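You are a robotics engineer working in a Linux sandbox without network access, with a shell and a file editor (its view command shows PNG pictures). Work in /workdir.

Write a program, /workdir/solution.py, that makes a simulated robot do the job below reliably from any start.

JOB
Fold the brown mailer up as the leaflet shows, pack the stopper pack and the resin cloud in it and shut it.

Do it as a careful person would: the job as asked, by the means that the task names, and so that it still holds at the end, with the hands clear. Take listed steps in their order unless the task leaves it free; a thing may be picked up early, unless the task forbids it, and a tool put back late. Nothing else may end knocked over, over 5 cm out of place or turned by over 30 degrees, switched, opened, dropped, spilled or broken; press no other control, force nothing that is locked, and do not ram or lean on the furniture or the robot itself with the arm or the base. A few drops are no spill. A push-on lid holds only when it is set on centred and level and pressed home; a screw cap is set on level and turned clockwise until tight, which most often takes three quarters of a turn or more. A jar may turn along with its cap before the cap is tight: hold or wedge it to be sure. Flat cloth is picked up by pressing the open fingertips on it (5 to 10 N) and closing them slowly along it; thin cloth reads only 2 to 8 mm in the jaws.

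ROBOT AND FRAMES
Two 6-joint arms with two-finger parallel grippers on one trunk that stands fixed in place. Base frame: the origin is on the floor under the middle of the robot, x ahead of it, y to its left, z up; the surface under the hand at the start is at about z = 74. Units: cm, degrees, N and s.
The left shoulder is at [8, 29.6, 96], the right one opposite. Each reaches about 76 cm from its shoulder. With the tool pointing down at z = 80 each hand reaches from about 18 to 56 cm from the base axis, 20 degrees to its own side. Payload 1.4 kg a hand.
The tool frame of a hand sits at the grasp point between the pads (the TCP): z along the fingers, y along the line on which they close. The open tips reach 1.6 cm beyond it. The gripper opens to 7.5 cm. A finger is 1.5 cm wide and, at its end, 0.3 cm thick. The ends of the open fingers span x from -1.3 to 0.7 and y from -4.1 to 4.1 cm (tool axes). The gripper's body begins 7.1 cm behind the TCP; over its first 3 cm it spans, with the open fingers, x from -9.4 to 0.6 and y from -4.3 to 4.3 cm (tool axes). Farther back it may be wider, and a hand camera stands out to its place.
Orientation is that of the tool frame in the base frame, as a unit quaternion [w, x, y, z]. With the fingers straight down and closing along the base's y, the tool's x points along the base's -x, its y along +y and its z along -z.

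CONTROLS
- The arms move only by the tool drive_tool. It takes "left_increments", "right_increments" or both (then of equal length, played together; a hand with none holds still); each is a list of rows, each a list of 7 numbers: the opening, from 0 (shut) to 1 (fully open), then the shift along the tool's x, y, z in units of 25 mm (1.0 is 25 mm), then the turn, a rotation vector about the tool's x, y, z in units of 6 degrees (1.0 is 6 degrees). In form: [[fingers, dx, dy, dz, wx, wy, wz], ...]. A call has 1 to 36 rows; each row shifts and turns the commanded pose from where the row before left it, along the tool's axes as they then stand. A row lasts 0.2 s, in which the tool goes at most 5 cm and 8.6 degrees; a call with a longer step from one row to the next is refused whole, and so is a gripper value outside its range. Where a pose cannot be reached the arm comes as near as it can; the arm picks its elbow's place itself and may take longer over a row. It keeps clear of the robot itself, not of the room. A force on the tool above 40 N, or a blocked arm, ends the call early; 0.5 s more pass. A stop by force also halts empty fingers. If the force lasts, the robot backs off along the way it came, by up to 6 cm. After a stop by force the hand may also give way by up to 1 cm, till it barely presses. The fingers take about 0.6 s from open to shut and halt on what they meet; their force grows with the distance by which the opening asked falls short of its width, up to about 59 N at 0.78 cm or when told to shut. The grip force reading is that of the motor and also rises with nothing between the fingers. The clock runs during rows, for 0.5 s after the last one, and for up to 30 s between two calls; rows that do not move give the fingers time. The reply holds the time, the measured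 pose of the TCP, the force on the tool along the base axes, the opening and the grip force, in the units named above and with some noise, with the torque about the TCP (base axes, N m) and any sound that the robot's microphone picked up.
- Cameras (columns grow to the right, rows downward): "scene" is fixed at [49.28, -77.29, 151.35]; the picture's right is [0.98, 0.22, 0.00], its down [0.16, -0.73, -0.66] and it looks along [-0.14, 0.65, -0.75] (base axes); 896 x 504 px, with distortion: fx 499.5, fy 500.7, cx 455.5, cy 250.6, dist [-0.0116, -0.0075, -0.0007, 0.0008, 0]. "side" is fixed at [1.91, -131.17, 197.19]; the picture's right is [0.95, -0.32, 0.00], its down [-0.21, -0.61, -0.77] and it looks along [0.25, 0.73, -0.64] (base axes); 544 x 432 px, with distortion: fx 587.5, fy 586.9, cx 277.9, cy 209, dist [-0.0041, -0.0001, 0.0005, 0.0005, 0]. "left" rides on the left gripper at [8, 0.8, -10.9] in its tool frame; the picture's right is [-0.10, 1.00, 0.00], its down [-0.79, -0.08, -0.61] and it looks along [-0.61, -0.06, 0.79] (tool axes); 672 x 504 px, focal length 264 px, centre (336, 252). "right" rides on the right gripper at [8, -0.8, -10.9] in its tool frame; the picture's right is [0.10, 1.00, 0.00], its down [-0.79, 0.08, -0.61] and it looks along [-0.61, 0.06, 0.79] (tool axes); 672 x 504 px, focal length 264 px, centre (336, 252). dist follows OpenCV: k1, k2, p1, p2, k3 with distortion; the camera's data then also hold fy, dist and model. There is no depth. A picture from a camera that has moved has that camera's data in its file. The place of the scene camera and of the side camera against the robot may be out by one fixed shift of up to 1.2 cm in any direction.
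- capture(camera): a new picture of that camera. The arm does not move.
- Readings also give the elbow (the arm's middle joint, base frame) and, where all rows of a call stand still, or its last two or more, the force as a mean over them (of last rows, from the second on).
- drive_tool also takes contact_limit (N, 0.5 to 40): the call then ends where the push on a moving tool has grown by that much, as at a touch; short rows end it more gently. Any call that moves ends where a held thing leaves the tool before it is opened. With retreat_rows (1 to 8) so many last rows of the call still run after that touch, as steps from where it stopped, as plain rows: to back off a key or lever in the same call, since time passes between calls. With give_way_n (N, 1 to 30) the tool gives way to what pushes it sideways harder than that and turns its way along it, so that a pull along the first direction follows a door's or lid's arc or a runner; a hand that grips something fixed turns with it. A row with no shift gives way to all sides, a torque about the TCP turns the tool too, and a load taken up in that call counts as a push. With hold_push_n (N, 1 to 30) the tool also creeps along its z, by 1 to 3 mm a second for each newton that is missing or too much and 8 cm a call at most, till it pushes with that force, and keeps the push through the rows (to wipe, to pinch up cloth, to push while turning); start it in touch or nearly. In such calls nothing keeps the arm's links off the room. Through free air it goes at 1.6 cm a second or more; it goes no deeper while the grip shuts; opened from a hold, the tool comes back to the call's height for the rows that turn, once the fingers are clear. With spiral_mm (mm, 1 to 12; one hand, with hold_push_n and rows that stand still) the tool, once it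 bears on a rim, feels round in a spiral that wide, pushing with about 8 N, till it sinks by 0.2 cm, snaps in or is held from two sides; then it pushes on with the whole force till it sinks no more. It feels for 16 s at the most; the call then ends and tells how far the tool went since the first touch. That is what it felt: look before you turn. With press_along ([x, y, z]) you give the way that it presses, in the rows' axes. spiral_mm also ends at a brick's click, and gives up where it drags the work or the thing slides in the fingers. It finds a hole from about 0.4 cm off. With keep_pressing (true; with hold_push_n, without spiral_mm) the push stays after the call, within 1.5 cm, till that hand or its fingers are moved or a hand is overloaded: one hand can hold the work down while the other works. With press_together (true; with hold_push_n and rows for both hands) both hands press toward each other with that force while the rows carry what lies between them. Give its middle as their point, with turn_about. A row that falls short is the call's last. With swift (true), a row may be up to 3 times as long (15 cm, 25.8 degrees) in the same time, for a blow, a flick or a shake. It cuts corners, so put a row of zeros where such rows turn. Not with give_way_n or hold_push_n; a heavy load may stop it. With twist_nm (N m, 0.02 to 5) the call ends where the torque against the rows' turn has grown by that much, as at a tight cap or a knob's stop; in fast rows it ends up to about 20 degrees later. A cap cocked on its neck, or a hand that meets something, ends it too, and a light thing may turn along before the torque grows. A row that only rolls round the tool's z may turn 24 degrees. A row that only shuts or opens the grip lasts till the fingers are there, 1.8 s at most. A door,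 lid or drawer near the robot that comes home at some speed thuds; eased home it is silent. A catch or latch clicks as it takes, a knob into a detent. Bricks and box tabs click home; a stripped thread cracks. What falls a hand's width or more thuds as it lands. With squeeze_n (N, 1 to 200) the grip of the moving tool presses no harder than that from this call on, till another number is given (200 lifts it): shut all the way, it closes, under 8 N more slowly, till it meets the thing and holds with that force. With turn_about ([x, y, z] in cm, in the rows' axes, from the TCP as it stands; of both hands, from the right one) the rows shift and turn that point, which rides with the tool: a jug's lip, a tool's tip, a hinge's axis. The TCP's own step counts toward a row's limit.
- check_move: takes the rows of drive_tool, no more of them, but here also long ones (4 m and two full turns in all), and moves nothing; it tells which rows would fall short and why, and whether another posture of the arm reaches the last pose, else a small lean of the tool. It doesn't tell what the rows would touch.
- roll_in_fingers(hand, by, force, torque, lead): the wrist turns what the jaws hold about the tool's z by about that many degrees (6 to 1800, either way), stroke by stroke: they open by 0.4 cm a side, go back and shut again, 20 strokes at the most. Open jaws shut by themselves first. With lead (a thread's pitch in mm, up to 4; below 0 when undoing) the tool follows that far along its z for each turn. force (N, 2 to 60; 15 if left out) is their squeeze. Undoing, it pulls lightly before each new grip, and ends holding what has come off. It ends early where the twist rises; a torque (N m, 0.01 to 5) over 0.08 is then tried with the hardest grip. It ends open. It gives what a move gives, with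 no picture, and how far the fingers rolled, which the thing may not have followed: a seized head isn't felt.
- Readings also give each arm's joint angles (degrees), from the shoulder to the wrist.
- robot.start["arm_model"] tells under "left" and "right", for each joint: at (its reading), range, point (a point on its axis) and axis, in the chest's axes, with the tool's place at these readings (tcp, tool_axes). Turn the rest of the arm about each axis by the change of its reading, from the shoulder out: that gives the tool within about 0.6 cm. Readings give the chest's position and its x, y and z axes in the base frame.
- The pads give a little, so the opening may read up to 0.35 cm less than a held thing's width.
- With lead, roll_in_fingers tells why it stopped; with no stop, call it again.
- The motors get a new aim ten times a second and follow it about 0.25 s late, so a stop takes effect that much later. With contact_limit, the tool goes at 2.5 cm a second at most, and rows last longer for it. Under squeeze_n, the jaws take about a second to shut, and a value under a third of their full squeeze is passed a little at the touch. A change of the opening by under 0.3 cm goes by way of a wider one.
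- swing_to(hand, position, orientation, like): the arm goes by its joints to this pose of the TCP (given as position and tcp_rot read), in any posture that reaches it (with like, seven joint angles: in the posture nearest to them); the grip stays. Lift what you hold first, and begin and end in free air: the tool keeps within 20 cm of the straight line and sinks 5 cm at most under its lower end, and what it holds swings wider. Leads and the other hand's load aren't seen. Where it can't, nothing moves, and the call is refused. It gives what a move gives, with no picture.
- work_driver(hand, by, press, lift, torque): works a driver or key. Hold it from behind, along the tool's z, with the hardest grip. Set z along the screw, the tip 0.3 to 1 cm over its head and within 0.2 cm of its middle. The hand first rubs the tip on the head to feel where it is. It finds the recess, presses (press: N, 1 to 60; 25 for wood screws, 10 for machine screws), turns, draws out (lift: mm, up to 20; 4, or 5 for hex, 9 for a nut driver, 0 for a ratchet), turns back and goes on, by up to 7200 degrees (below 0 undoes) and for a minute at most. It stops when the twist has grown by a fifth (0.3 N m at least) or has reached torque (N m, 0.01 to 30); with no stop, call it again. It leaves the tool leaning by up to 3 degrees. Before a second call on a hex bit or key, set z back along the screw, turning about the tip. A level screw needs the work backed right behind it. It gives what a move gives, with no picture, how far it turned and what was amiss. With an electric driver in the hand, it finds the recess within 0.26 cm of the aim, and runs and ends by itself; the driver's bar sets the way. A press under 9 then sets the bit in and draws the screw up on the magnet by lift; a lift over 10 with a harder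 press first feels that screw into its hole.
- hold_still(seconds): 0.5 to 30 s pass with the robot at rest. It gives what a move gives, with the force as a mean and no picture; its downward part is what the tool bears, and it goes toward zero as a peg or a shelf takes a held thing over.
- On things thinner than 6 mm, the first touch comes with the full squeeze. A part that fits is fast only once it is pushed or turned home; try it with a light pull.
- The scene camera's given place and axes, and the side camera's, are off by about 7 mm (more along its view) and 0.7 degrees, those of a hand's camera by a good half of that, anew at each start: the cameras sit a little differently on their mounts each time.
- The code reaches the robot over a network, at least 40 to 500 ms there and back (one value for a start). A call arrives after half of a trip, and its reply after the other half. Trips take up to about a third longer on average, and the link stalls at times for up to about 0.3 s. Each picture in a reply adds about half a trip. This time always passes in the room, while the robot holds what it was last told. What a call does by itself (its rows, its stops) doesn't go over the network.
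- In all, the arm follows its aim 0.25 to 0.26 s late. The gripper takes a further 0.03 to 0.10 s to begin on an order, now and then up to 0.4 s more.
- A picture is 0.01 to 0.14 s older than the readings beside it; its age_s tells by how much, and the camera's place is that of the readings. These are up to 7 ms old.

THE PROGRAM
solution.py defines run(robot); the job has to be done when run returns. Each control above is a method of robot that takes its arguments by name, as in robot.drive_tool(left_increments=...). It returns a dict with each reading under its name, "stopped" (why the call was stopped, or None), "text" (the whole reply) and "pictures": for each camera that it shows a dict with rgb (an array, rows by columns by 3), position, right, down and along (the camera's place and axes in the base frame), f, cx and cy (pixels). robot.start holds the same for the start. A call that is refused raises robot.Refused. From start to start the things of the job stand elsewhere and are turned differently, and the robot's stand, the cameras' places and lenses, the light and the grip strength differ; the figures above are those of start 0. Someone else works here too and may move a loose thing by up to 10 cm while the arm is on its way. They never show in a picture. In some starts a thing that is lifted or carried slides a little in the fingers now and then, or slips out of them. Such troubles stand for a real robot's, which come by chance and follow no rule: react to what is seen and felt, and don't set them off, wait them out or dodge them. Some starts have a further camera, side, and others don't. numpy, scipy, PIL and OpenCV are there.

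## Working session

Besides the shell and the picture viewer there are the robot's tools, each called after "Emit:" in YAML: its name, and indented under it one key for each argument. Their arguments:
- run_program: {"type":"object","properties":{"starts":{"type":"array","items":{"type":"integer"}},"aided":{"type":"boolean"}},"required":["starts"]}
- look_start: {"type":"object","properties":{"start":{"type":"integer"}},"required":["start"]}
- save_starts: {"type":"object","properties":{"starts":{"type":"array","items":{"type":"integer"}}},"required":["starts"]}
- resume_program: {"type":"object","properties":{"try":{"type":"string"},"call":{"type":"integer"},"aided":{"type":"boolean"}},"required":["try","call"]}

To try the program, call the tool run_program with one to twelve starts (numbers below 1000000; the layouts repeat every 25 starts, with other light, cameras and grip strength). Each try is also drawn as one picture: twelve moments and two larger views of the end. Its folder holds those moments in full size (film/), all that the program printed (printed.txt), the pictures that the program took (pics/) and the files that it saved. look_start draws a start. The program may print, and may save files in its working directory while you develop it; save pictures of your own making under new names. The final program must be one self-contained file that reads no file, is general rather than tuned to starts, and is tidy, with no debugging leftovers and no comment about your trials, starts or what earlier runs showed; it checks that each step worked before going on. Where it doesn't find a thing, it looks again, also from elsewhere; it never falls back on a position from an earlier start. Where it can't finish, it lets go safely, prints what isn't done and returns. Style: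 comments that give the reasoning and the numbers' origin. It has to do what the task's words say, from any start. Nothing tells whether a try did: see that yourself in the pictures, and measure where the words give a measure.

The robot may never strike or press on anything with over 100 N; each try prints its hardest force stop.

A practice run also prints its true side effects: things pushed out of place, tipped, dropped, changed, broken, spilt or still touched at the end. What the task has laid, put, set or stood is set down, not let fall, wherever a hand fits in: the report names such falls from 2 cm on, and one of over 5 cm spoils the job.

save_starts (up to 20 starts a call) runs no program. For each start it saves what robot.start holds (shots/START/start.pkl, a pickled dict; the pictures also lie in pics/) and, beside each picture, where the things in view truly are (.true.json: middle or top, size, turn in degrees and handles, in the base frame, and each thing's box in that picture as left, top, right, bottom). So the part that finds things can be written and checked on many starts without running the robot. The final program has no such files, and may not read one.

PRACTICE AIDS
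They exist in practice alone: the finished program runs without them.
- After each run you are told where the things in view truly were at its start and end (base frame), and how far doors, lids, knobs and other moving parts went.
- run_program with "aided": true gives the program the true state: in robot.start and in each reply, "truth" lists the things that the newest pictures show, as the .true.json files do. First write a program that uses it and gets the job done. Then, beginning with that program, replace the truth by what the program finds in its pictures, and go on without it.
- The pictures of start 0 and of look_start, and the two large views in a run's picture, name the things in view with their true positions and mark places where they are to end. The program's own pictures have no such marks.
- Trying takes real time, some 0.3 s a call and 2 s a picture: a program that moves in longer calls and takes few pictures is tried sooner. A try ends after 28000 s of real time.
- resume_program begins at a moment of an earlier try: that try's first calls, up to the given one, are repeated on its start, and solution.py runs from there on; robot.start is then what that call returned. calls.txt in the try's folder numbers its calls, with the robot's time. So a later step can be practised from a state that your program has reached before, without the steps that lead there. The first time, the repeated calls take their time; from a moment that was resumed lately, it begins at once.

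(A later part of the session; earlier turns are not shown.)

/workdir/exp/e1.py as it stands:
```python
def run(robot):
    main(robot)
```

```bash
cd /workdir && grep -n "^FINGER" -A3 src/c_model.py; ./lw 83 | sed -n '/== fold/,$p'
```

```text
98:FINGER = [(1.6, -0.5, 0.5, 0.3), (-1.0, -2.9, 0.6, 0.85), (-3.0, -5.1, 0.7, 1.9),
99-          (-4.3, -9.3, 0.7, 2.9), (-6.5, -9.3, 0.7, 2.9)]
100-
101-
== fold outerL 0
199 l [17 -3 13] [0 0.1 0.2] F [-3 -4 0] g 7.5
200 l [25.3 -1 2.5] [-0.2 0.1 0.3] F [-3 -4 2] g 0.0 front=84
202 l [20.7 -1 1.7] [-0.2 0.2 0 ] F [0 1 -2] g 0.0 z=75.3 tilt=8 outerR=8
205 l [6.8 -1 2 ] [-0.2 0.6 0.7] F [0 -1 4] g 2.3 z=74.1 tilt=0 frontEL=90 innerL=66 outerL=90 topL=95
206 l [8 -1 1.6] [-0.2 0.6 0.8] F [-1 -1 8] g 2.3
207 l [8.5 -1 2.4] [-0.3 0.6 0.4] F [-1 6 -2] g 1.4 backEL=91 innerL=100 topL=73
208 l [8.5 -1 2.4] [-0.3 0.4 0.4] F [4 -3 1] g 0.9 x=44.8 innerL=110 topL=70
209 l [8.5 -1 1.8] [-0.2 0.5 0.9] F [4 -1 12] g 1.0
210 >> heard: click
210 l [8.5 -1 1.2] [-0.2 0.5 1.2] F [4 -12 26] g 1.0 innerL=101 topL=80
211 l [8.5 -1 12 ] [-0.2 0.1 0 ] F [0 0 -3] g 7.5 backEL=89
212 l [17 -3 13] [0 0 0.1] F [-3 -4 0] g 7.5
213 44.7 6.6 -97 err 0.0 -0.2 -1 wingL:-5~1(-13) outerL:91~2(90) topL:78~5(80) innerL:100~6(100) m 151/159
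@sideL 213 t=539
spot [45 7 -97] -> [45 7 -97] 18 18
215 r [15.5 6 15.6] [0 0.2 -0.1] F [-1 -2 -3] g 4.5
217 l [10 -6.2 8.1] [-0.2 0 0.1] F [2 4 -1] g 4.0
218 44.9 6.3 -97 err 0.3 -0.0 -1 wingL:-5~1(-13) m 168/190
219 l [4.8 -5.9 4.6] [-0.1 0 0.3] F [1 0 3] g 3.5
221 l [4.8 -5.2 4.3] [-0.2 0.4 0.6] F [0 -3 7] g 0.2 x=45.3 front=89 innerL=99
spot [45 6 -97] -> [45 6 -97] 11 11
222 r [17 -3 13] [0 0.1 0 ] F [2 -5 0] g 7.5
223 44.9 5.7 -97 err 0.7 -0.3 -1 wingL:-6~1(-13) m 215/234
slip [0.2 0.3 0.6 -1.2 -0.9 0.2]
== fold outerR 0
224 r [25.3 -1 2.5] [0.1 0.1 -0.1] F [0 -2 4] g 0.0
226 r [20.7 -1 1.7] [-0.3 0.1 -0.1] F [-1 1 -5] g 0.0 z=75.1 tilt=6
229 r [6.8 -1 2 ] [-0.3 0.5 0.7] F [2 -2 8] g 2.3 z=74.1 tilt=0 backER=90 frontER=90 innerR=60 outerR=90 topR=99
230 r [8 -1 1.6] [-0.5 0.5 0.5] F [-2 0 3] g 3.7 innerR=56 topR=96
231 >>row 8 r held thing left the tool; the commanded pose is now the measured one
231 r [8.5 -1 2.1] [-0.4 0.2 0.2] F [-2 2 0] g 1.6 innerR=100 topR=73
232 r [8.5 -1 2.1] [-0.2 0.1 0.1] F [6 -3 3] g 0.9 innerR=108
233 r [8.5 -1 1.5] [-0.3 0.1 0.6] F [6 -1 12] g 0.9 innerR=106
234 r [8.5 -1 0.9] [-0.2 0.2 1 ] F [6 -4 23] g 1.0 innerR=104 topR=76
235 >> heard: click
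235 r [8.5 -1 0.5] [-0.1 0.3 1.3] F [8 -7 27] g 1.0 innerR=100 topR=80
236 r [8.5 -1 12 ] [0.2 -0.2 -0.3] F [-1 1 -2] g 7.5
238 r [17 -3 13] [0 0.1 0.1] F [0 2 -1] g 7.5
239 45.0 5.5 -97 err 1.0 -0.3 -1 wingL:-6~1(-13) outerR:90~2(90) topR:76~5(80) innerR:100~6(99?) m 146/147
@sideR 239 t=612
```

```bash
cd /workdir && ./mk exp/e1.py
```

```text
(no output)
```

Emit:
run_program:
  starts: [27,31,33,35,36,38,39,41,42,46,47,49]
  aided: true

```text
start 27: the program ran to its end; ended at 944 s after 347 calls; force stops 0; side effects: none; picture: runs/084_start27/film.png
truly, at the start (base frame, cm): brown mailer middle [47.2, -2.8, 74.2], turned -55.0 degrees; stopper pack middle [42.5, -36.8, 75.0], turned 175.0 degrees; brown mailer inside top [47.5, -2.6, 74.3], turned -55.0 degrees; resin cloud middle [41.0, 30.4, 74.9], turned -33.0 degrees; brown mailer left inner wall middle [36.3, 12.6, 74.2], turned to -0.0 degrees (shut 90.0, open 0.0); brown mailer left wall top middle [38.3, 9.8, 74.2], turned to -0.0 degrees (shut 90.0, open 0.0); brown mailer left front ear middle [34.4, 1.3, 74.2], turned to -0.0 degrees (shut 90.0, open 0.0); brown mailer left outer wall middle [40.3, 7.0, 74.2], turned to 0.0 degrees (shut 90.0, open 0.0); brown mailer front wall middle [40.5, -7.6, 74.2], turned to -0.0 degrees (shut 90.0, open 0.0); brown mailer right front ear middle [46.7, -16.3, 74.2], turned to -0.0 degrees (shut 90.0, open 0.0); brown mailer left back ear middle [47.7, 10.7, 74.2], turned to -0.0 degrees (shut 90.0, open 0.0); brown mailer right outer wall middle [54.1, -12.6, 74.2], turned to 0.0 degrees (shut 90.0, open 0.0); brown mailer right wall top middle [56.1, -15.5, 74.2], turned to -0.0 degrees (shut 90.0, open 0.0); brown mailer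 back wall middle [54.0, 2.0, 74.2], turned to -0.0 degrees (shut 90.0, open 0.0); brown mailer left lid wing middle [54.9, 14.8, 74.2], turned to -0.0 degrees (shut 90.0, open 0.0); brown mailer right inner wall middle [58.1, -18.2, 74.2], turned to -0.0 degrees (shut 90.0, open 0.0)
truly, at the end (base frame, cm): brown mailer middle [47.9, -2.4, 74.1], turned -105.0 degrees; stopper pack middle [47.4, -6.1, 75.3], turned 160.0 degrees; brown mailer inside top [48.3, -2.5, 74.3], turned -105.0 degrees; resin cloud middle [49.3, 0.1, 75.2], turned -15.0 degrees; brown mailer right wall top middle [45.7, -10.7, 80.5], turned to 80.4 degrees (shut 90.0, open 0.0); brown mailer right front ear middle [42.9, -9.9, 77.2], turned to 89.5 degrees (shut 90.0, open 0.0); brown mailer right outer wall middle [45.6, -11.0, 77.3], turned to 89.6 degrees (shut 90.0, open 0.0); brown mailer right inner wall middle [45.8, -10.3, 77.5], turned to 98.9 degrees (shut 90.0, open 0.0); brown mailer right lid wing middle [46.1, -9.9, 77.9], turned to 90.0 degrees (shut 90.0, open 0.0); brown mailer right back ear middle [48.4, -11.4, 77.1], turned to 89.5 degrees (shut 90.0, open 0.0); brown mailer left front ear middle [47.3, 6.6, 77.2], turned to 89.5 degrees (shut 90.0, open 0.0); brown mailer left wall top middle [50.1, 5.8, 80.5], turned to 79.4 degrees (shut 90.0, open 0.0); brown mailer front wall middle [42.9, -1.1, 77.3], turned to 89.1 degrees (shut 90.0, open 0.0); brown mailer left outer wall middle [50.2, 6.1, 77.3], turned to 89.7 degrees (shut 90.0, open 0.0); brown mailer tuck flap middle [43.2, -1.2, 77.2], turned to 88.2 degrees (shut 90.0, open 0.0); brown mailer left inner wall middle [50.0, 5.4, 77.5], turned to 99.8 degrees (shut 90.0, open 0.0)
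truly, parts that move: brown mailer left inner wall turns from 90 (shut) to 0 (open) degrees: -0 at the start, -0.1 to 108.2 on the way, 99.8 at the end; brown mailer left wall top turns from 90 (shut) to 0 (open) degrees: -0 at the start, -0.1 to 94.3 on the way, 79.4 at the end; brown mailer left front ear turns from 90 (shut) to 0 (open) degrees: -0 at the start, -8.8 to 153.9 on the way, 89.5 at the end; brown mailer left outer wall turns from 90 (shut) to 0 (open) degrees: 0 at the start, -0.1 to 90.4 on the way, 89.7 at the end; brown mailer front wall turns from 90 (shut) to 0 (open) degrees: -0 at the start, -0 to 140.7 on the way, 89.1 at the end; brown mailer right front ear turns from 90 (shut) to 0 (open) degrees: -0 at the start, -8.8 to 164.5 on the way, 89.5 at the end; brown mailer left back ear turns from 90 (shut) to 0 (open) degrees: -0 at the start, -19.3 to 158.5 on the way, 89.5 at the end; brown mailer right outer wall turns from 90 (shut) to 0 (open) degrees: 0 at the start, -1.4 to 90.4 on the way, 89.6 at the end

start 31: the program ran to its end; ended at 904 s after 347 calls; force stops 0; side effects: none; picture: runs/084_start31/film.png
truly, at the start (base frame, cm): brown mailer middle [50.3, 8.0, 74.1], turned -70.0 degrees; stopper pack middle [49.0, -21.1, 75.0], turned -112.0 degrees; brown mailer inside top [50.7, 8.2, 74.3], turned -70.0 degrees; resin cloud middle [52.2, 37.6, 74.9], turned 126.0 degrees; brown mailer right front ear middle [46.4, -4.9, 74.1], turned to -0.0 degrees (shut 90.0, open 0.0); brown mailer front wall middle [42.6, 5.2, 74.1], turned to 0.0 degrees (shut 90.0, open 0.0); brown mailer left front ear middle [39.0, 15.3, 74.1], turned to -0.0 degrees (shut 90.0, open 0.0); brown mailer left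 inner wall middle [43.8, 25.8, 74.1], turned to -0.0 degrees (shut 90.0, open 0.0); brown mailer left wall top middle [45.0, 22.6, 74.1], turned to -0.0 degrees (shut 90.0, open 0.0); brown mailer left outer wall middle [46.2, 19.3, 74.1], turned to -0.0 degrees (shut 90.0, open 0.0); brown mailer right outer wall middle [54.4, -3.2, 74.1], turned to -0.0 degrees (shut 90.0, open 0.0); brown mailer right wall top middle [55.6, -6.5, 74.1], turned to -0.0 degrees (shut 90.0, open 0.0); brown mailer right inner wall middle [56.8, -9.7, 74.1], turned to -0.0 degrees (shut 90.0, open 0.0); brown mailer left back ear middle [54.3, 20.9, 74.1], turned to 0.0 degrees (shut 90.0, open 0.0); brown mailer right back ear middle [61.7, 0.7, 74.1], turned to 0.0 degrees (shut 90.0, open 0.0); brown mailer back wall middle [58.1, 10.9, 74.1], turned to -0.0 degrees (shut 90.0, open 0.0)
truly, at the end (base frame, cm): brown mailer middle [50.3, 3.8, 74.1], turned -72.0 degrees; stopper pack middle [51.8, 1.0, 75.3], turned -162.0 degrees; brown mailer inside top [50.7, 3.9, 74.3], turned -72.0 degrees; resin cloud middle [49.5, 7.1, 75.2], turned -159.0 degrees; brown mailer left wall top middle [47.7, 11.9, 80.5], turned to 80.1 degrees (shut 90.0, open 0.0); brown mailer left front ear middle [44.9, 11.0, 77.2], turned to 89.5 degrees (shut 90.0, open 0.0); brown mailer left outer wall middle [47.6, 12.2, 77.3], turned to 89.6 degrees (shut 90.0, open 0.0); brown mailer left inner wall middle [47.9, 11.5, 77.5], turned to 99.1 degrees (shut 90.0, open 0.0); brown mailer left lid wing middle [48.1, 11.1, 77.9], turned to 91.6 degrees (shut 90.0, open 0.0); long gold ray middle [40.9, -50.7, 74.6], turned 93.0 degrees; round mirror middle [52.5, -38.0, 74.7], turned -90.0 degrees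; brown mailer front wall middle [45.3, 2.2, 77.3], turned to 87.6 degrees (shut 90.0, open 0.0); brown mailer tuck flap middle [45.7, 2.3, 77.2], turned to 88.2 degrees (shut 90.0, open 0.0); brown mailer lid middle [50.4, 3.8, 80.2], turned to 91.4 degrees (shut 90.0, open 0.0); long gold ray middle [46.1, -50.7, 74.6], turned 88.0 degrees; brown mailer right front ear middle [50.1, -5.2, 77.2], turned to 89.6 degrees (shut 90.0, open 0.0)
truly, parts that move: brown mailer right front ear turns from 90 (shut) to 0 (open) degrees: -0 at the start, -6.7 to 157.9 on the way, 89.6 at the end; brown mailer front wall turns from 90 (shut) to 0 (open) degrees: 0 at the start, 0 to 139.4 on the way, 87.6 at the end; brown mailer left front ear turns from 90 (shut) to 0 (open) degrees: -0 at the start, -6.7 to 155.8 on the way, 89.5 at the end; brown mailer left inner wall turns from 90 (shut) to 0 (open) degrees: -0 at the start, -0 to 107.9 on the way, 99.1 at the end; brown mailer left wall top turns from 90 (shut) to 0 (open) degrees: -0 at the start, -0.5 to 92.2 on the way, 80.1 at the end; brown mailer left outer wall turns from 90 (shut) to 0 (open) degrees: -0 at the start, -0 to 90.4 on the way, 89.6 at the end; brown mailer right outer wall turns from 90 (shut) to 0 (open) degrees: -0 at the start, -2.1 to 90.4 on the way, 89.6 at the end; brown mailer right wall top turns from 90 (shut) to 0 (open) degrees: -0 at the start, -0.1 to 99.5 on the way, 80.5 at the end

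start 33: the program ran to its end; ended at 936 s after 358 calls; force stops 0; side effects: none; picture: runs/084_start33/film.png
truly, at the start (base frame, cm): brown mailer middle [45.1, 5.1, 74.2], turned -112.0 degrees; stopper pack middle [35.2, -32.7, 75.0], turned 92.0 degrees; brown mailer inside top [45.5, 4.9, 74.3], turned -112.0 degrees; resin cloud middle [44.9, 32.4, 74.9], turned 169.0 degrees; brown mailer right inner wall middle [38.0, -12.4, 74.2], turned to -0.0 degrees (shut 90.0, open 0.0); brown mailer right wall top middle [39.3, -9.3, 74.2], turned to -0.0 degrees (shut 90.0, open 0.0); brown mailer right front ear middle [33.5, -1.8, 74.2], turned to -0.0 degrees (shut 90.0, open 0.0); brown mailer left front ear middle [41.6, 18.1, 74.2], turned to -0.0 degrees (shut 90.0, open 0.0); brown mailer right outer wall middle [40.6, -6.0, 74.2], turned to 0.0 degrees (shut 90.0, open 0.0); brown mailer front wall middle [37.4, 8.2, 74.2], turned to -0.0 degrees (shut 90.0, open 0.0); brown mailer right back ear middle [48.6, -8.0, 74.2], turned to -0.0 degrees (shut 90.0, open 0.0); brown mailer left outer wall middle [49.6, 16.2, 74.2], turned to 0.0 degrees (shut 90.0, open 0.0); brown mailer left wall top middle [51.0, 19.4, 74.2], turned to -0.0 degrees (shut 90.0, open 0.0); brown mailer left inner wall middle [52.2, 22.6, 74.2], turned to -0.0 degrees (shut 90.0, open 0.0); brown mailer back wall middle [52.8, 1.9, 74.2], turned to -0.0 degrees (shut 90.0, open 0.0); brown mailer right lid wing middle [56.5, -10.4, 74.2], turned to -0.0 degrees (shut 90.0, open 0.0)
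truly, at the end (base frame, cm): brown mailer middle [47.7, -1.9, 74.1], turned -105.0 degrees; stopper pack middle [47.5, -5.7, 75.3], turned 165.0 degrees; brown mailer right wall top middle [45.5, -10.2, 80.5], turned to 77.7 degrees (shut 90.0, open 0.0); brown mailer right front ear middle [42.3, -9.3, 77.4], turned to 89.4 degrees (shut 90.0, open 0.0); brown mailer right outer wall middle [45.4, -10.5, 77.3], turned to 89.7 degrees (shut 90.0, open 0.0); brown mailer right inner wall middle [45.6, -9.8, 77.5], turned to 101.5 degrees (shut 90.0, open 0.0); brown mailer right lid wing middle [46.0, -9.5, 77.9], turned to 89.4 degrees (shut 90.0, open 0.0); brown mailer right back ear middle [48.3, -10.9, 77.2], turned to 89.5 degrees (shut 90.0, open 0.0); brown mailer left front ear middle [46.7, 7.1, 77.4], turned to 89.7 degrees (shut 90.0, open 0.0); round mirror middle [47.5, -48.0, 74.7], turned -90.0 degrees; brown mailer left wall top middle [49.9, 6.3, 80.5], turned to 79.7 degrees (shut 90.0, open 0.0); brown mailer front wall middle [42.3, -0.5, 77.2], turned to 82.1 degrees (shut 90.0, open 0.0); brown mailer tuck flap middle [43.0, -0.7, 77.2], turned to 86.2 degrees (shut 90.0, open 0.0); brown mailer lid middle [47.9, -2.0, 80.2], turned to 93.0 degrees (shut 90.0, open 0.0); brown mailer left outer wall middle [50.0, 6.6, 77.3], turned to 89.6 degrees (shut 90.0, open 0.0); brown mailer left inner wall middle [49.8, 5.9, 77.5], turned to 99.6 degrees (shut 90.0, open 0.0)
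truly, parts that move: brown mailer right inner wall turns from 90 (shut) to 0 (open) degrees: -0 at the start, -0 to 107.9 on the way, 101.5 at the end; brown mailer right wall top turns from 90 (shut) to 0 (open) degrees: -0 at the start, -0.1 to 88.4 on the way, 77.7 at the end; brown mailer right front ear turns from 90 (shut) to 0 (open) degrees: -0 at the start, -8 to 161.7 on the way, 89.4 at the end; brown mailer left front ear turns from 90 (shut) to 0 (open) degrees: -0 at the start, -8 to 161.3 on the way, 89.7 at the end; brown mailer right outer wall turns from 90 (shut) to 0 (open) degrees: 0 at the start, -0.8 to 90.4 on the way, 89.7 at the end; brown mailer front wall turns from 90 (shut) to 0 (open) degrees: -0 at the start, -0 to 140.4 on the way, 82.1 at the end; brown mailer right back ear turns from 90 (shut) to 0 (open) degrees: -0 at the start, -5.3 to 157.8 on the way, 89.5 at the end; brown mailer left outer wall turns from 90 (shut) to 0 (open) degrees: 0 at the start, -0.1 to 90.4 on the way, 89.6 at the end

start 35: the program ran to its end; ended at 1045 s after 383 calls; force stops 0; side effects: none; picture: runs/084_start35/film.png
truly, at the start (base frame, cm): brown mailer middle [48.6, -1.1, 74.1], turned -63.0 degrees; stopper pack middle [50.2, -27.7, 75.0], turned -59.0 degrees; brown mailer inside top [48.9, -0.9, 74.3], turned -63.0 degrees; resin cloud middle [40.6, 32.6, 74.9], turned -148.0 degrees; brown mailer front wall middle [41.2, -4.9, 74.1], turned to 0.0 degrees (shut 90.0, open 0.0); brown mailer right front ear middle [46.2, -14.4, 74.1], turned to -0.0 degrees (shut 90.0, open 0.0); brown mailer left front ear middle [36.4, 4.7, 74.1], turned to -0.0 degrees (shut 90.0, open 0.0); brown mailer left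 inner wall middle [39.9, 15.6, 74.1], turned to -0.0 degrees (shut 90.0, open 0.0); brown mailer left wall top middle [41.5, 12.6, 74.1], turned to -0.0 degrees (shut 90.0, open 0.0); brown mailer left outer wall middle [43.1, 9.5, 74.1], turned to -0.0 degrees (shut 90.0, open 0.0); brown mailer right outer wall middle [54.1, -11.8, 74.1], turned to -0.0 degrees (shut 90.0, open 0.0); brown mailer right wall top middle [55.7, -14.9, 74.1], turned to -0.0 degrees (shut 90.0, open 0.0); brown mailer left back ear middle [50.9, 12.2, 74.1], turned to 0.0 degrees (shut 90.0, open 0.0); brown mailer right inner wall middle [57.2, -17.9, 74.1], turned to -0.0 degrees (shut 90.0, open 0.0); brown mailer back wall middle [55.9, 2.7, 74.1], turned to -0.0 degrees (shut 90.0, open 0.0); brown mailer right back ear middle [60.7, -6.9, 74.1], turned to 0.0 degrees (shut 90.0, open 0.0)
truly, at the end (base frame, cm): brown mailer middle [46.2, -0.1, 74.1], turned -103.0 degrees; stopper pack middle [45.9, -4.3, 75.3], turned -14.0 degrees; brown mailer inside top [46.6, -0.2, 74.3], turned -103.0 degrees; brown mailer right wall top middle [44.3, -8.4, 80.5], turned to 79.0 degrees (shut 90.0, open 0.0); brown mailer right front ear middle [41.3, -7.6, 77.3], turned to 89.5 degrees (shut 90.0, open 0.0); brown mailer right outer wall middle [44.2, -8.7, 77.3], turned to 89.7 degrees (shut 90.0, open 0.0); brown mailer right inner wall middle [44.3, -8.0, 77.5], turned to 100.2 degrees (shut 90.0, open 0.0); brown mailer right lid wing middle [44.5, -7.5, 78.1], turned to 90.8 degrees (shut 90.0, open 0.0); brown mailer right back ear middle [47.0, -9.0, 77.1], turned to 89.5 degrees (shut 90.0, open 0.0); brown mailer left front ear middle [45.3, 8.9, 77.3], turned to 89.6 degrees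 (shut 90.0, open 0.0); brown mailer left wall top middle [48.2, 8.2, 80.5], turned to 77.7 degrees (shut 90.0, open 0.0); brown mailer left outer wall middle [48.3, 8.5, 77.3], turned to 89.7 degrees (shut 90.0, open 0.0); brown mailer left lid wing middle [48.1, 7.4, 78.1], turned to 90.8 degrees (shut 90.0, open 0.0); brown mailer left inner wall middle [48.1, 7.8, 77.5], turned to 101.5 degrees (shut 90.0, open 0.0); brown mailer front wall middle [41.1, 1.2, 77.3], turned to 87.0 degrees (shut 90.0, open 0.0); brown mailer tuck flap middle [41.5, 1.1, 77.6], turned to 90.1 degrees (shut 90.0, open 0.0)
truly, parts that move: brown mailer front wall turns from 90 (shut) to 0 (open) degrees: 0 at the start, 0 to 141.3 on the way, 87 at the end; brown mailer right front ear turns from 90 (shut) to 0 (open) degrees: -0 at the start, -10 to 155.7 on the way, 89.5 at the end; brown mailer left front ear turns from 90 (shut) to 0 (open) degrees: -0 at the start, -10 to 157.9 on the way, 89.6 at the end; brown mailer left inner wall turns from 90 (shut) to 0 (open) degrees: -0 at the start, -0 to 109.2 on the way, 101.5 at the end; brown mailer left wall top turns from 90 (shut) to 0 (open) degrees: -0 at the start, -0 to 85.6 on the way, 77.7 at the end; brown mailer left outer wall turns from 90 (shut) to 0 (open) degrees: -0 at the start, -0 to 91 on the way, 89.7 at the end; brown mailer right outer wall turns from 90 (shut) to 0 (open) degrees: -0 at the start, -0.3 to 90.4 on the way, 89.7 at the end; brown mailer right wall top turns from 90 (shut) to 0 (open) degrees: -0 at the start, -0.1 to 94.1 on the way, 79 at the end

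start 36: the program ran to its end; ended at 876 s after 336 calls; force stops 0; side effects: none; picture: runs/084_start36/film.png
truly, at the start (base frame, cm): brown mailer middle [37.0, 1.4, 74.1], turned -61.0 degrees; stopper pack middle [40.5, -29.9, 75.0], turned 90.0 degrees; brown mailer inside top [37.3, 1.6, 74.3], turned -61.0 degrees; resin cloud middle [39.6, 31.8, 74.9], turned -162.0 degrees; brown mailer left outer wall middle [31.1, 11.8, 74.1], turned to -0.0 degrees (shut 90.0, open 0.0); brown mailer left wall top middle [29.4, 14.9, 74.1], turned to -0.0 degrees (shut 90.0, open 0.0); brown mailer left inner wall middle [27.7, 17.8, 74.1], turned to -0.0 degrees (shut 90.0, open 0.0); brown mailer left back ear middle [38.8, 14.8, 74.1], turned to 0.0 degrees (shut 90.0, open 0.0); brown mailer left front ear middle [24.6, 6.7, 74.1], turned to -0.0 degrees (shut 90.0, open 0.0); brown mailer right front ear middle [35.2, -12.0, 74.1], turned to -0.0 degrees (shut 90.0, open 0.0); brown mailer back wall middle [44.2, 5.5, 74.1], turned to -0.0 degrees (shut 90.0, open 0.0); brown mailer front wall middle [29.8, -2.7, 74.1], turned to 0.0 degrees (shut 90.0, open 0.0); brown mailer left lid wing middle [46.4, 18.2, 74.1], turned to 0.0 degrees (shut 90.0, open 0.0); brown mailer right outer wall middle [42.9, -9.1, 74.1], turned to -0.0 degrees (shut 90.0, open 0.0); brown mailer right wall top middle [44.6, -12.1, 74.1], turned to -0.0 degrees (shut 90.0, open 0.0); brown mailer right inner wall middle [46.3, -15.0, 74.1], turned to -0.0 degrees (shut 90.0, open 0.0)
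truly, at the end (base frame, cm): brown mailer middle [45.3, -0.3, 74.1], turned -98.0 degrees; stopper pack middle [45.6, -3.7, 75.3], turned -10.0 degrees; brown mailer inside top [45.7, -0.3, 74.3], turned -98.0 degrees; brown mailer right wall top middle [44.1, -8.7, 80.5], turned to 76.6 degrees (shut 90.0, open 0.0); brown mailer right front ear middle [40.8, -8.2, 77.4], turned to 89.5 degrees (shut 90.0, open 0.0); round mirror middle [42.5, -43.0, 74.7], turned -90.0 degrees; brown mailer right outer wall middle [44.1, -9.0, 77.3], turned to 89.7 degrees (shut 90.0, open 0.0); brown mailer right inner wall middle [44.2, -8.3, 77.5], turned to 102.5 degrees (shut 90.0, open 0.0); brown mailer left front ear middle [43.3, 8.6, 77.4], turned to 89.4 degrees (shut 90.0, open 0.0); brown mailer right lid wing middle [44.4, -7.9, 77.9], turned to 89.1 degrees (shut 90.0, open 0.0); brown mailer left wall top middle [46.5, 8.2, 80.5], turned to 80.4 degrees (shut 90.0, open 0.0); brown mailer right back ear middle [46.9, -9.1, 77.1], turned to 89.5 degrees (shut 90.0, open 0.0); long gold ray middle [30.9, -55.7, 74.6], turned 93.0 degrees; brown mailer left outer wall middle [46.6, 8.5, 77.3], turned to 89.6 degrees (shut 90.0, open 0.0); brown mailer left inner wall middle [46.5, 7.8, 77.5], turned to 98.8 degrees (shut 90.0, open 0.0); brown mailer left lid wing middle [46.6, 7.4, 77.9], turned to 89.5 degrees (shut 90.0, open 0.0)
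truly, parts that move: brown mailer left outer wall turns from 90 (shut) to 0 (open) degrees: -0 at the start, -0.2 to 90.4 on the way, 89.6 at the end; brown mailer left wall top turns from 90 (shut) to 0 (open) degrees: -0 at the start, -0 to 95.5 on the way, 80.4 at the end; brown mailer left inner wall turns from 90 (shut) to 0 (open) degrees: -0 at the start, -0 to 108 on the way, 98.8 at the end; brown mailer left back ear turns from 90 (shut) to 0 (open) degrees: 0 at the start, -19.2 to 158.2 on the way, 89.5 at the end; brown mailer left front ear turns from 90 (shut) to 0 (open) degrees: -0 at the start, -9.5 to 155.2 on the way, 89.4 at the end; brown mailer right front ear turns from 90 (shut) to 0 (open) degrees: -0 at the start, -9.5 to 163.4 on the way, 89.5 at the end; brown mailer back wall turns from 90 (shut) to 0 (open) degrees: -0 at the start, -0.6 to 139.8 on the way, 91.2 at the end; brown mailer front wall turns from 90 (shut) to 0 (open) degrees: 0 at the start, 0 to 141.1 on the way, 82.3 at the end

start 38: the program ran to its end; ended at 981 s after 371 calls; force stops 0; side effects: none; picture: runs/084_start38/film.png
truly, at the start (base frame, cm): brown mailer middle [47.3, -7.7, 74.1], turned -101.0 degrees; stopper pack middle [42.9, -22.7, 75.3], turned -6.0 degrees; brown mailer inside top [47.7, -7.7, 74.3], turned -101.0 degrees; resin cloud middle [70.4, 22.3, 74.9], turned 56.0 degrees; brown mailer right front ear middle [37.2, -16.7, 74.2], turned to -0.0 degrees (shut 90.0, open 0.0); brown mailer right wall top middle [44.3, -22.9, 74.1], turned to 0.0 degrees (shut 90.0, open 0.0); brown mailer right outer wall middle [45.0, -19.4, 74.1], turned to -0.0 degrees (shut 90.0, open 0.0); brown mailer right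 inner wall middle [43.6, -26.2, 74.1], turned to 0.0 degrees (shut 90.0, open 0.0); brown mailer left front ear middle [41.3, 4.4, 74.1], turned to -0.0 degrees (shut 90.0, open 0.0); brown mailer front wall middle [39.2, -6.1, 74.2], turned to -0.0 degrees (shut 90.0, open 0.0); brown mailer right back ear middle [53.2, -19.8, 74.2], turned to -0.0 degrees (shut 90.0, open 0.0); brown mailer left wall top middle [50.2, 7.5, 74.1], turned to 0.0 degrees (shut 90.0, open 0.0); brown mailer left inner wall middle [50.9, 10.9, 74.1], turned to 0.0 degrees (shut 90.0, open 0.0); brown mailer left outer wall middle [49.6, 4.1, 74.1], turned to -0.0 degrees (shut 90.0, open 0.0); brown mailer back wall middle [55.4, -9.3, 74.1], turned to -0.0 degrees (shut 90.0, open 0.0); brown mailer right lid wing middle [61.5, -20.6, 74.1], turned to 0.0 degrees (shut 90.0, open 0.0)
truly, at the end (base frame, cm): brown mailer middle [48.6, -2.7, 74.1], turned -109.0 degrees; stopper pack middle [48.2, -6.7, 75.3], turned -20.0 degrees; brown mailer inside top [49.0, -2.8, 74.3], turned -109.0 degrees; resin cloud middle [50.0, 0.0, 75.2], turned -16.0 degrees; brown mailer right wall top middle [45.9, -10.7, 80.5], turned to 80.3 degrees (shut 90.0, open 0.0); brown mailer right front ear middle [43.1, -9.8, 77.2], turned to 89.5 degrees (shut 90.0, open 0.0); brown mailer right outer wall middle [45.7, -11.1, 77.3], turned to 89.6 degrees (shut 90.0, open 0.0); brown mailer right inner wall middle [46.0, -10.4, 77.5], turned to 98.9 degrees (shut 90.0, open 0.0); brown mailer right lid wing middle [46.3, -9.8, 78.0], turned to 94.7 degrees (shut 90.0, open 0.0); brown mailer right back ear middle [48.5, -11.7, 77.1], turned to 89.5 degrees (shut 90.0, open 0.0); brown mailer front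 wall middle [43.7, -1.0, 77.3], turned to 89.1 degrees (shut 90.0, open 0.0); brown mailer tuck flap middle [44.0, -1.1, 77.3], turned to 89.1 degrees (shut 90.0, open 0.0); brown mailer lid middle [48.7, -2.7, 80.3], turned to 90.5 degrees (shut 90.0, open 0.0); brown mailer left front ear middle [48.6, 6.3, 77.2], turned to 89.5 degrees (shut 90.0, open 0.0); brown mailer left wall top middle [51.4, 5.4, 80.5], turned to 79.4 degrees (shut 90.0, open 0.0); brown mailer left outer wall middle [51.5, 5.7, 77.3], turned to 89.7 degrees (shut 90.0, open 0.0)
truly, parts that move: brown mailer right front ear turns from 90 (shut) to 0 (open) degrees: -0 at the start, -7.6 to 159.4 on the way, 89.5 at the end; brown mailer right wall top turns from 90 (shut) to 0 (open) degrees: 0 at the start, -0.1 to 99.1 on the way, 80.3 at the end; brown mailer right outer wall turns from 90 (shut) to 0 (open) degrees: -0 at the start, -0.2 to 90.4 on the way, 89.6 at the end; brown mailer right inner wall turns from 90 (shut) to 0 (open) degrees: 0 at the start, 0 to 110.4 on the way, 98.9 at the end; brown mailer left front ear turns from 90 (shut) to 0 (open) degrees: -0 at the start, -7.6 to 158.4 on the way, 89.5 at the end; brown mailer front wall turns from 90 (shut) to 0 (open) degrees: -0 at the start, -0 to 140.2 on the way, 89.1 at the end; brown mailer right back ear turns from 90 (shut) to 0 (open) degrees: -0 at the start, -4.7 to 143.6 on the way, 89.5 at the end; brown mailer left wall top turns from 90 (shut) to 0 (open) degrees: 0 at the start, -0.4 to 94.1 on the way, 79.4 at the end

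start 39: the program ran to its end; ended at 1060 s after 383 calls; force stops 0; side effects: none; picture: runs/084_start39/film.png
truly, at the start (base frame, cm): brown mailer middle [44.2, 1.3, 74.2], turned -127.0 degrees; stopper pack middle [37.2, -14.3, 75.3], turned -17.0 degrees; brown mailer inside top [44.5, 1.1, 74.3], turned -127.0 degrees; resin cloud middle [64.4, 35.4, 74.9], turned 73.0 degrees; brown mailer right front ear middle [31.2, -2.5, 74.2], turned to -0.0 degrees (shut 90.0, open 0.0); brown mailer right outer wall middle [37.0, -8.3, 74.1], turned to -0.0 degrees (shut 90.0, open 0.0); brown mailer right wall top middle [35.0, -11.1, 74.1], turned to 0.0 degrees (shut 90.0, open 0.0); brown mailer right inner wall middle [32.9, -13.9, 74.1], turned to 0.0 degrees (shut 90.0, open 0.0); brown mailer right back ear middle [44.3, -12.2, 74.2], turned to 0.2 degrees (shut 90.0, open 0.0); brown mailer front wall middle [37.6, 6.2, 74.2], turned to -0.0 degrees (shut 90.0, open 0.0); brown mailer back wall middle [50.9, -3.7, 74.1], turned to 0.0 degrees (shut 90.0, open 0.0); brown mailer right lid wing middle [51.4, -16.5, 74.1], turned to 0.0 degrees (shut 90.0, open 0.0); brown mailer left front ear middle [44.1, 14.8, 74.2], turned to -0.0 degrees (shut 90.0, open 0.0); brown mailer lid middle [57.4, -8.5, 74.1], turned to -0.0 degrees (shut 90.0, open 0.0); brown mailer left outer wall middle [51.3, 10.9, 74.2], turned to -0.0 degrees (shut 90.0, open 0.0); brown mailer left back ear middle [57.2, 5.1, 74.1], turned to 0.0 degrees (shut 90.0, open 0.0)
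truly, at the end (base frame, cm): brown mailer middle [49.2, -1.3, 74.1], turned -116.0 degrees; stopper pack middle [48.2, -4.4, 75.3], turned -25.0 degrees; brown mailer inside top [49.5, -1.5, 74.3], turned -116.0 degrees; resin cloud middle [51.2, 1.6, 75.2], turned -22.0 degrees; brown mailer right wall top middle [45.5, -9.0, 80.5], turned to 76.6 degrees (shut 90.0, open 0.0); brown mailer right front ear middle [42.5, -7.6, 77.4], turned to 89.5 degrees (shut 90.0, open 0.0); brown mailer right outer wall middle [45.3, -9.3, 77.3], turned to 89.7 degrees (shut 90.0, open 0.0); brown mailer right inner wall middle [45.6, -8.7, 77.5], turned to 102.6 degrees (shut 90.0, open 0.0); brown mailer right lid wing middle [46.0, -8.3, 77.9], turned to 90.9 degrees (shut 90.0, open 0.0); long gold ray middle [40.9, -50.7, 74.6], turned 93.0 degrees; brown mailer right back ear middle [48.0, -10.2, 77.1], turned to 89.5 degrees (shut 90.0, open 0.0); brown mailer left front ear middle [49.9, 7.8, 77.4], turned to 89.5 degrees (shut 90.0, open 0.0); brown mailer front wall middle [44.1, 1.1, 77.2], turned to 81.9 degrees (shut 90.0, open 0.0); round mirror middle [52.5, -38.0, 74.7], turned -90.0 degrees; brown mailer tuck flap middle [44.7, 0.8, 77.2], turned to 87.9 degrees (shut 90.0, open 0.0); brown mailer left wall top middle [52.9, 6.4, 80.5], turned to 77.7 degrees (shut 90.0, open 0.0)
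truly, parts that move: brown mailer right front ear turns from 90 (shut) to 0 (open) degrees: -0 at the start, -11.9 to 164.2 on the way, 89.5 at the end; brown mailer right outer wall turns from 90 (shut) to 0 (open) degrees: -0 at the start, -1.2 to 90.4 on the way, 89.7 at the end; brown mailer right wall top turns from 90 (shut) to 0 (open) degrees: 0 at the start, -0.1 to 87.9 on the way, 76.6 at the end; brown mailer right inner wall turns from 90 (shut) to 0 (open) degrees: 0 at the start, 0 to 106.6 on the way, 102.6 at the end; brown mailer right back ear turns from 90 (shut) to 0 (open) degrees: 0.2 at the start, -5.7 to 147.8 on the way, 89.5 at the end; brown mailer front wall turns from 90 (shut) to 0 (open) degrees: -0 at the start, -0 to 142.2 on the way, 81.9 at the end; brown mailer back wall turns from 90 (shut) to 0 (open) degrees: 0 at the start, -0.2 to 138.6 on the way, 91.2 at the end; brown mailer right lid wing turns from 90 (shut) to 0 (open) degrees: 0 at the start, -0.1 to 172 on the way, 90.9 at the end

start 41: the program ran to its end; ended at 978 s after 359 calls; force stops 0; side effects: none; picture: runs/084_start41/film.png
truly, at the start (base frame, cm): brown mailer middle [45.2, 15.1, 74.1], turned -121.0 degrees; stopper pack middle [41.5, -23.1, 75.0], turned 38.0 degrees; brown mailer inside top [45.5, 14.9, 74.3], turned -121.0 degrees; resin cloud middle [60.4, 48.5, 74.9], turned 44.0 degrees; brown mailer right inner wall middle [35.4, -1.1, 74.1], turned to -0.0 degrees (shut 90.0, open 0.0); brown mailer right wall top middle [37.2, 1.8, 74.1], turned to -0.0 degrees (shut 90.0, open 0.0); brown mailer right outer wall middle [39.0, 4.8, 74.1], turned to -0.0 degrees (shut 90.0, open 0.0); brown mailer right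 front ear middle [32.6, 10.1, 74.1], turned to -0.0 degrees (shut 90.0, open 0.0); brown mailer right back ear middle [46.6, 1.7, 74.1], turned to 0.0 degrees (shut 90.0, open 0.0); brown mailer front wall middle [38.1, 19.4, 74.1], turned to 0.0 degrees (shut 90.0, open 0.0); brown mailer right lid wing middle [54.1, -1.9, 74.1], turned to 0.0 degrees (shut 90.0, open 0.0); brown mailer back wall middle [52.3, 10.8, 74.1], turned to -0.0 degrees (shut 90.0, open 0.0); brown mailer left front ear middle [43.7, 28.5, 74.1], turned to -0.0 degrees (shut 90.0, open 0.0); brown mailer lid middle [59.3, 6.6, 74.1], turned to -0.0 degrees (shut 90.0, open 0.0); round mirror middle [52.5, -33.0, 74.7], turned -90.0 degrees
truly, at the end (base frame, cm): brown mailer middle [53.7, 9.0, 74.1], turned -66.0 degrees; stopper pack middle [55.8, 6.3, 75.3], turned 24.0 degrees; brown mailer inside top [54.1, 9.1, 74.3], turned -66.0 degrees; resin cloud middle [52.8, 12.7, 75.2], turned 26.0 degrees; brown mailer left wall top middle [50.2, 16.7, 80.5], turned to 80.8 degrees (shut 90.0, open 0.0); brown mailer left front ear middle [47.2, 15.4, 77.4], turned to 89.5 degrees (shut 90.0, open 0.0); long gold ray middle [40.9, -45.7, 74.6], turned 93.0 degrees; brown mailer left outer wall middle [50.1, 17.0, 77.3], turned to 89.6 degrees (shut 90.0, open 0.0); brown mailer left inner wall middle [50.4, 16.4, 77.5], turned to 98.5 degrees (shut 90.0, open 0.0); brown mailer left lid wing middle [50.7, 16.0, 77.9], turned to 91.0 degrees (shut 90.0, open 0.0); long gold ray middle [46.1, -45.7, 74.6], turned 88.0 degrees; brown mailer left back ear middle [52.8, 17.9, 77.1], turned to 89.5 degrees (shut 90.0, open 0.0); round mirror middle [52.5, -33.0, 74.7], turned -90.0 degrees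; brown mailer front wall middle [48.6, 6.7, 77.2], turned to 82.4 degrees (shut 90.0, open 0.0); brown mailer tuck flap middle [49.2, 6.9, 77.2], turned to 87.9 degrees (shut 90.0, open 0.0); brown mailer lid middle [53.7, 9.0, 80.2], turned to 91.5 degrees (shut 90.0, open 0.0)
truly, parts that move: brown mailer right inner wall turns from 90 (shut) to 0 (open) degrees: -0 at the start, -0 to 107.9 on the way, 103.4 at the end; brown mailer right wall top turns from 90 (shut) to 0 (open) degrees: -0 at the start, -0.2 to 89.1 on the way, 77.3 at the end; brown mailer right outer wall turns from 90 (shut) to 0 (open) degrees: -0 at the start, -0.7 to 90.4 on the way, 89.7 at the end; brown mailer right front ear turns from 90 (shut) to 0 (open) degrees: -0 at the start, -10 to 155.6 on the way, 89.4 at the end; brown mailer right back ear turns from 90 (shut) to 0 (open) degrees: 0 at the start, -5.6 to 151.4 on the way, 89.4 at the end; brown mailer front wall turns from 90 (shut) to 0 (open) degrees: 0 at the start, 0 to 141.3 on the way, 82.4 at the end; brown mailer right lid wing turns from 90 (shut) to 0 (open) degrees: 0 at the start, -0.9 to 172 on the way, 90.4 at the end; brown mailer back wall turns from 90 (shut) to 0 (open) degrees: -0 at the start, -0.3 to 138.5 on the way, 91.2 at the end

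start 42: the program ran to its end; ended at 848 s after 324 calls; force stops 0; side effects: none; picture: runs/084_start42/film.png
truly, at the start (base frame, cm): brown mailer middle [43.0, -0.2, 74.2], turned -59.0 degrees; stopper pack middle [39.2, -23.5, 75.0], turned 109.0 degrees; brown mailer inside top [43.3, 0.0, 74.3], turned -59.0 degrees; resin cloud middle [37.8, 33.2, 74.9], turned -162.0 degrees; brown mailer left inner wall middle [33.4, 16.1, 74.2], turned to -0.0 degrees (shut 90.0, open 0.0); brown mailer left wall top middle [35.1, 13.2, 74.2], turned to -0.0 degrees (shut 90.0, open 0.0); brown mailer left outer wall middle [36.9, 10.2, 74.2], turned to 0.0 degrees (shut 90.0, open 0.0); brown mailer left back ear middle [44.5, 13.2, 74.2], turned to -0.0 degrees (shut 90.0, open 0.0); brown mailer left front ear middle [30.5, 5.0, 74.2], turned to -0.0 degrees (shut 90.0, open 0.0); long gold ray middle [35.9, -55.7, 74.6], turned 93.0 degrees; brown mailer left lid wing middle [52.1, 16.8, 74.2], turned to -0.0 degrees (shut 90.0, open 0.0); long gold ray middle [41.1, -55.7, 74.6], turned 88.0 degrees; brown mailer back wall middle [50.1, 4.1, 74.2], turned to -0.0 degrees (shut 90.0, open 0.0); round mirror middle [47.5, -43.0, 74.7], turned -90.0 degrees; brown mailer front wall middle [35.9, -4.4, 74.2], turned to -0.0 degrees (shut 90.0, open 0.0); long gold ray middle [46.0, -55.7, 74.6], turned 91.0 degrees
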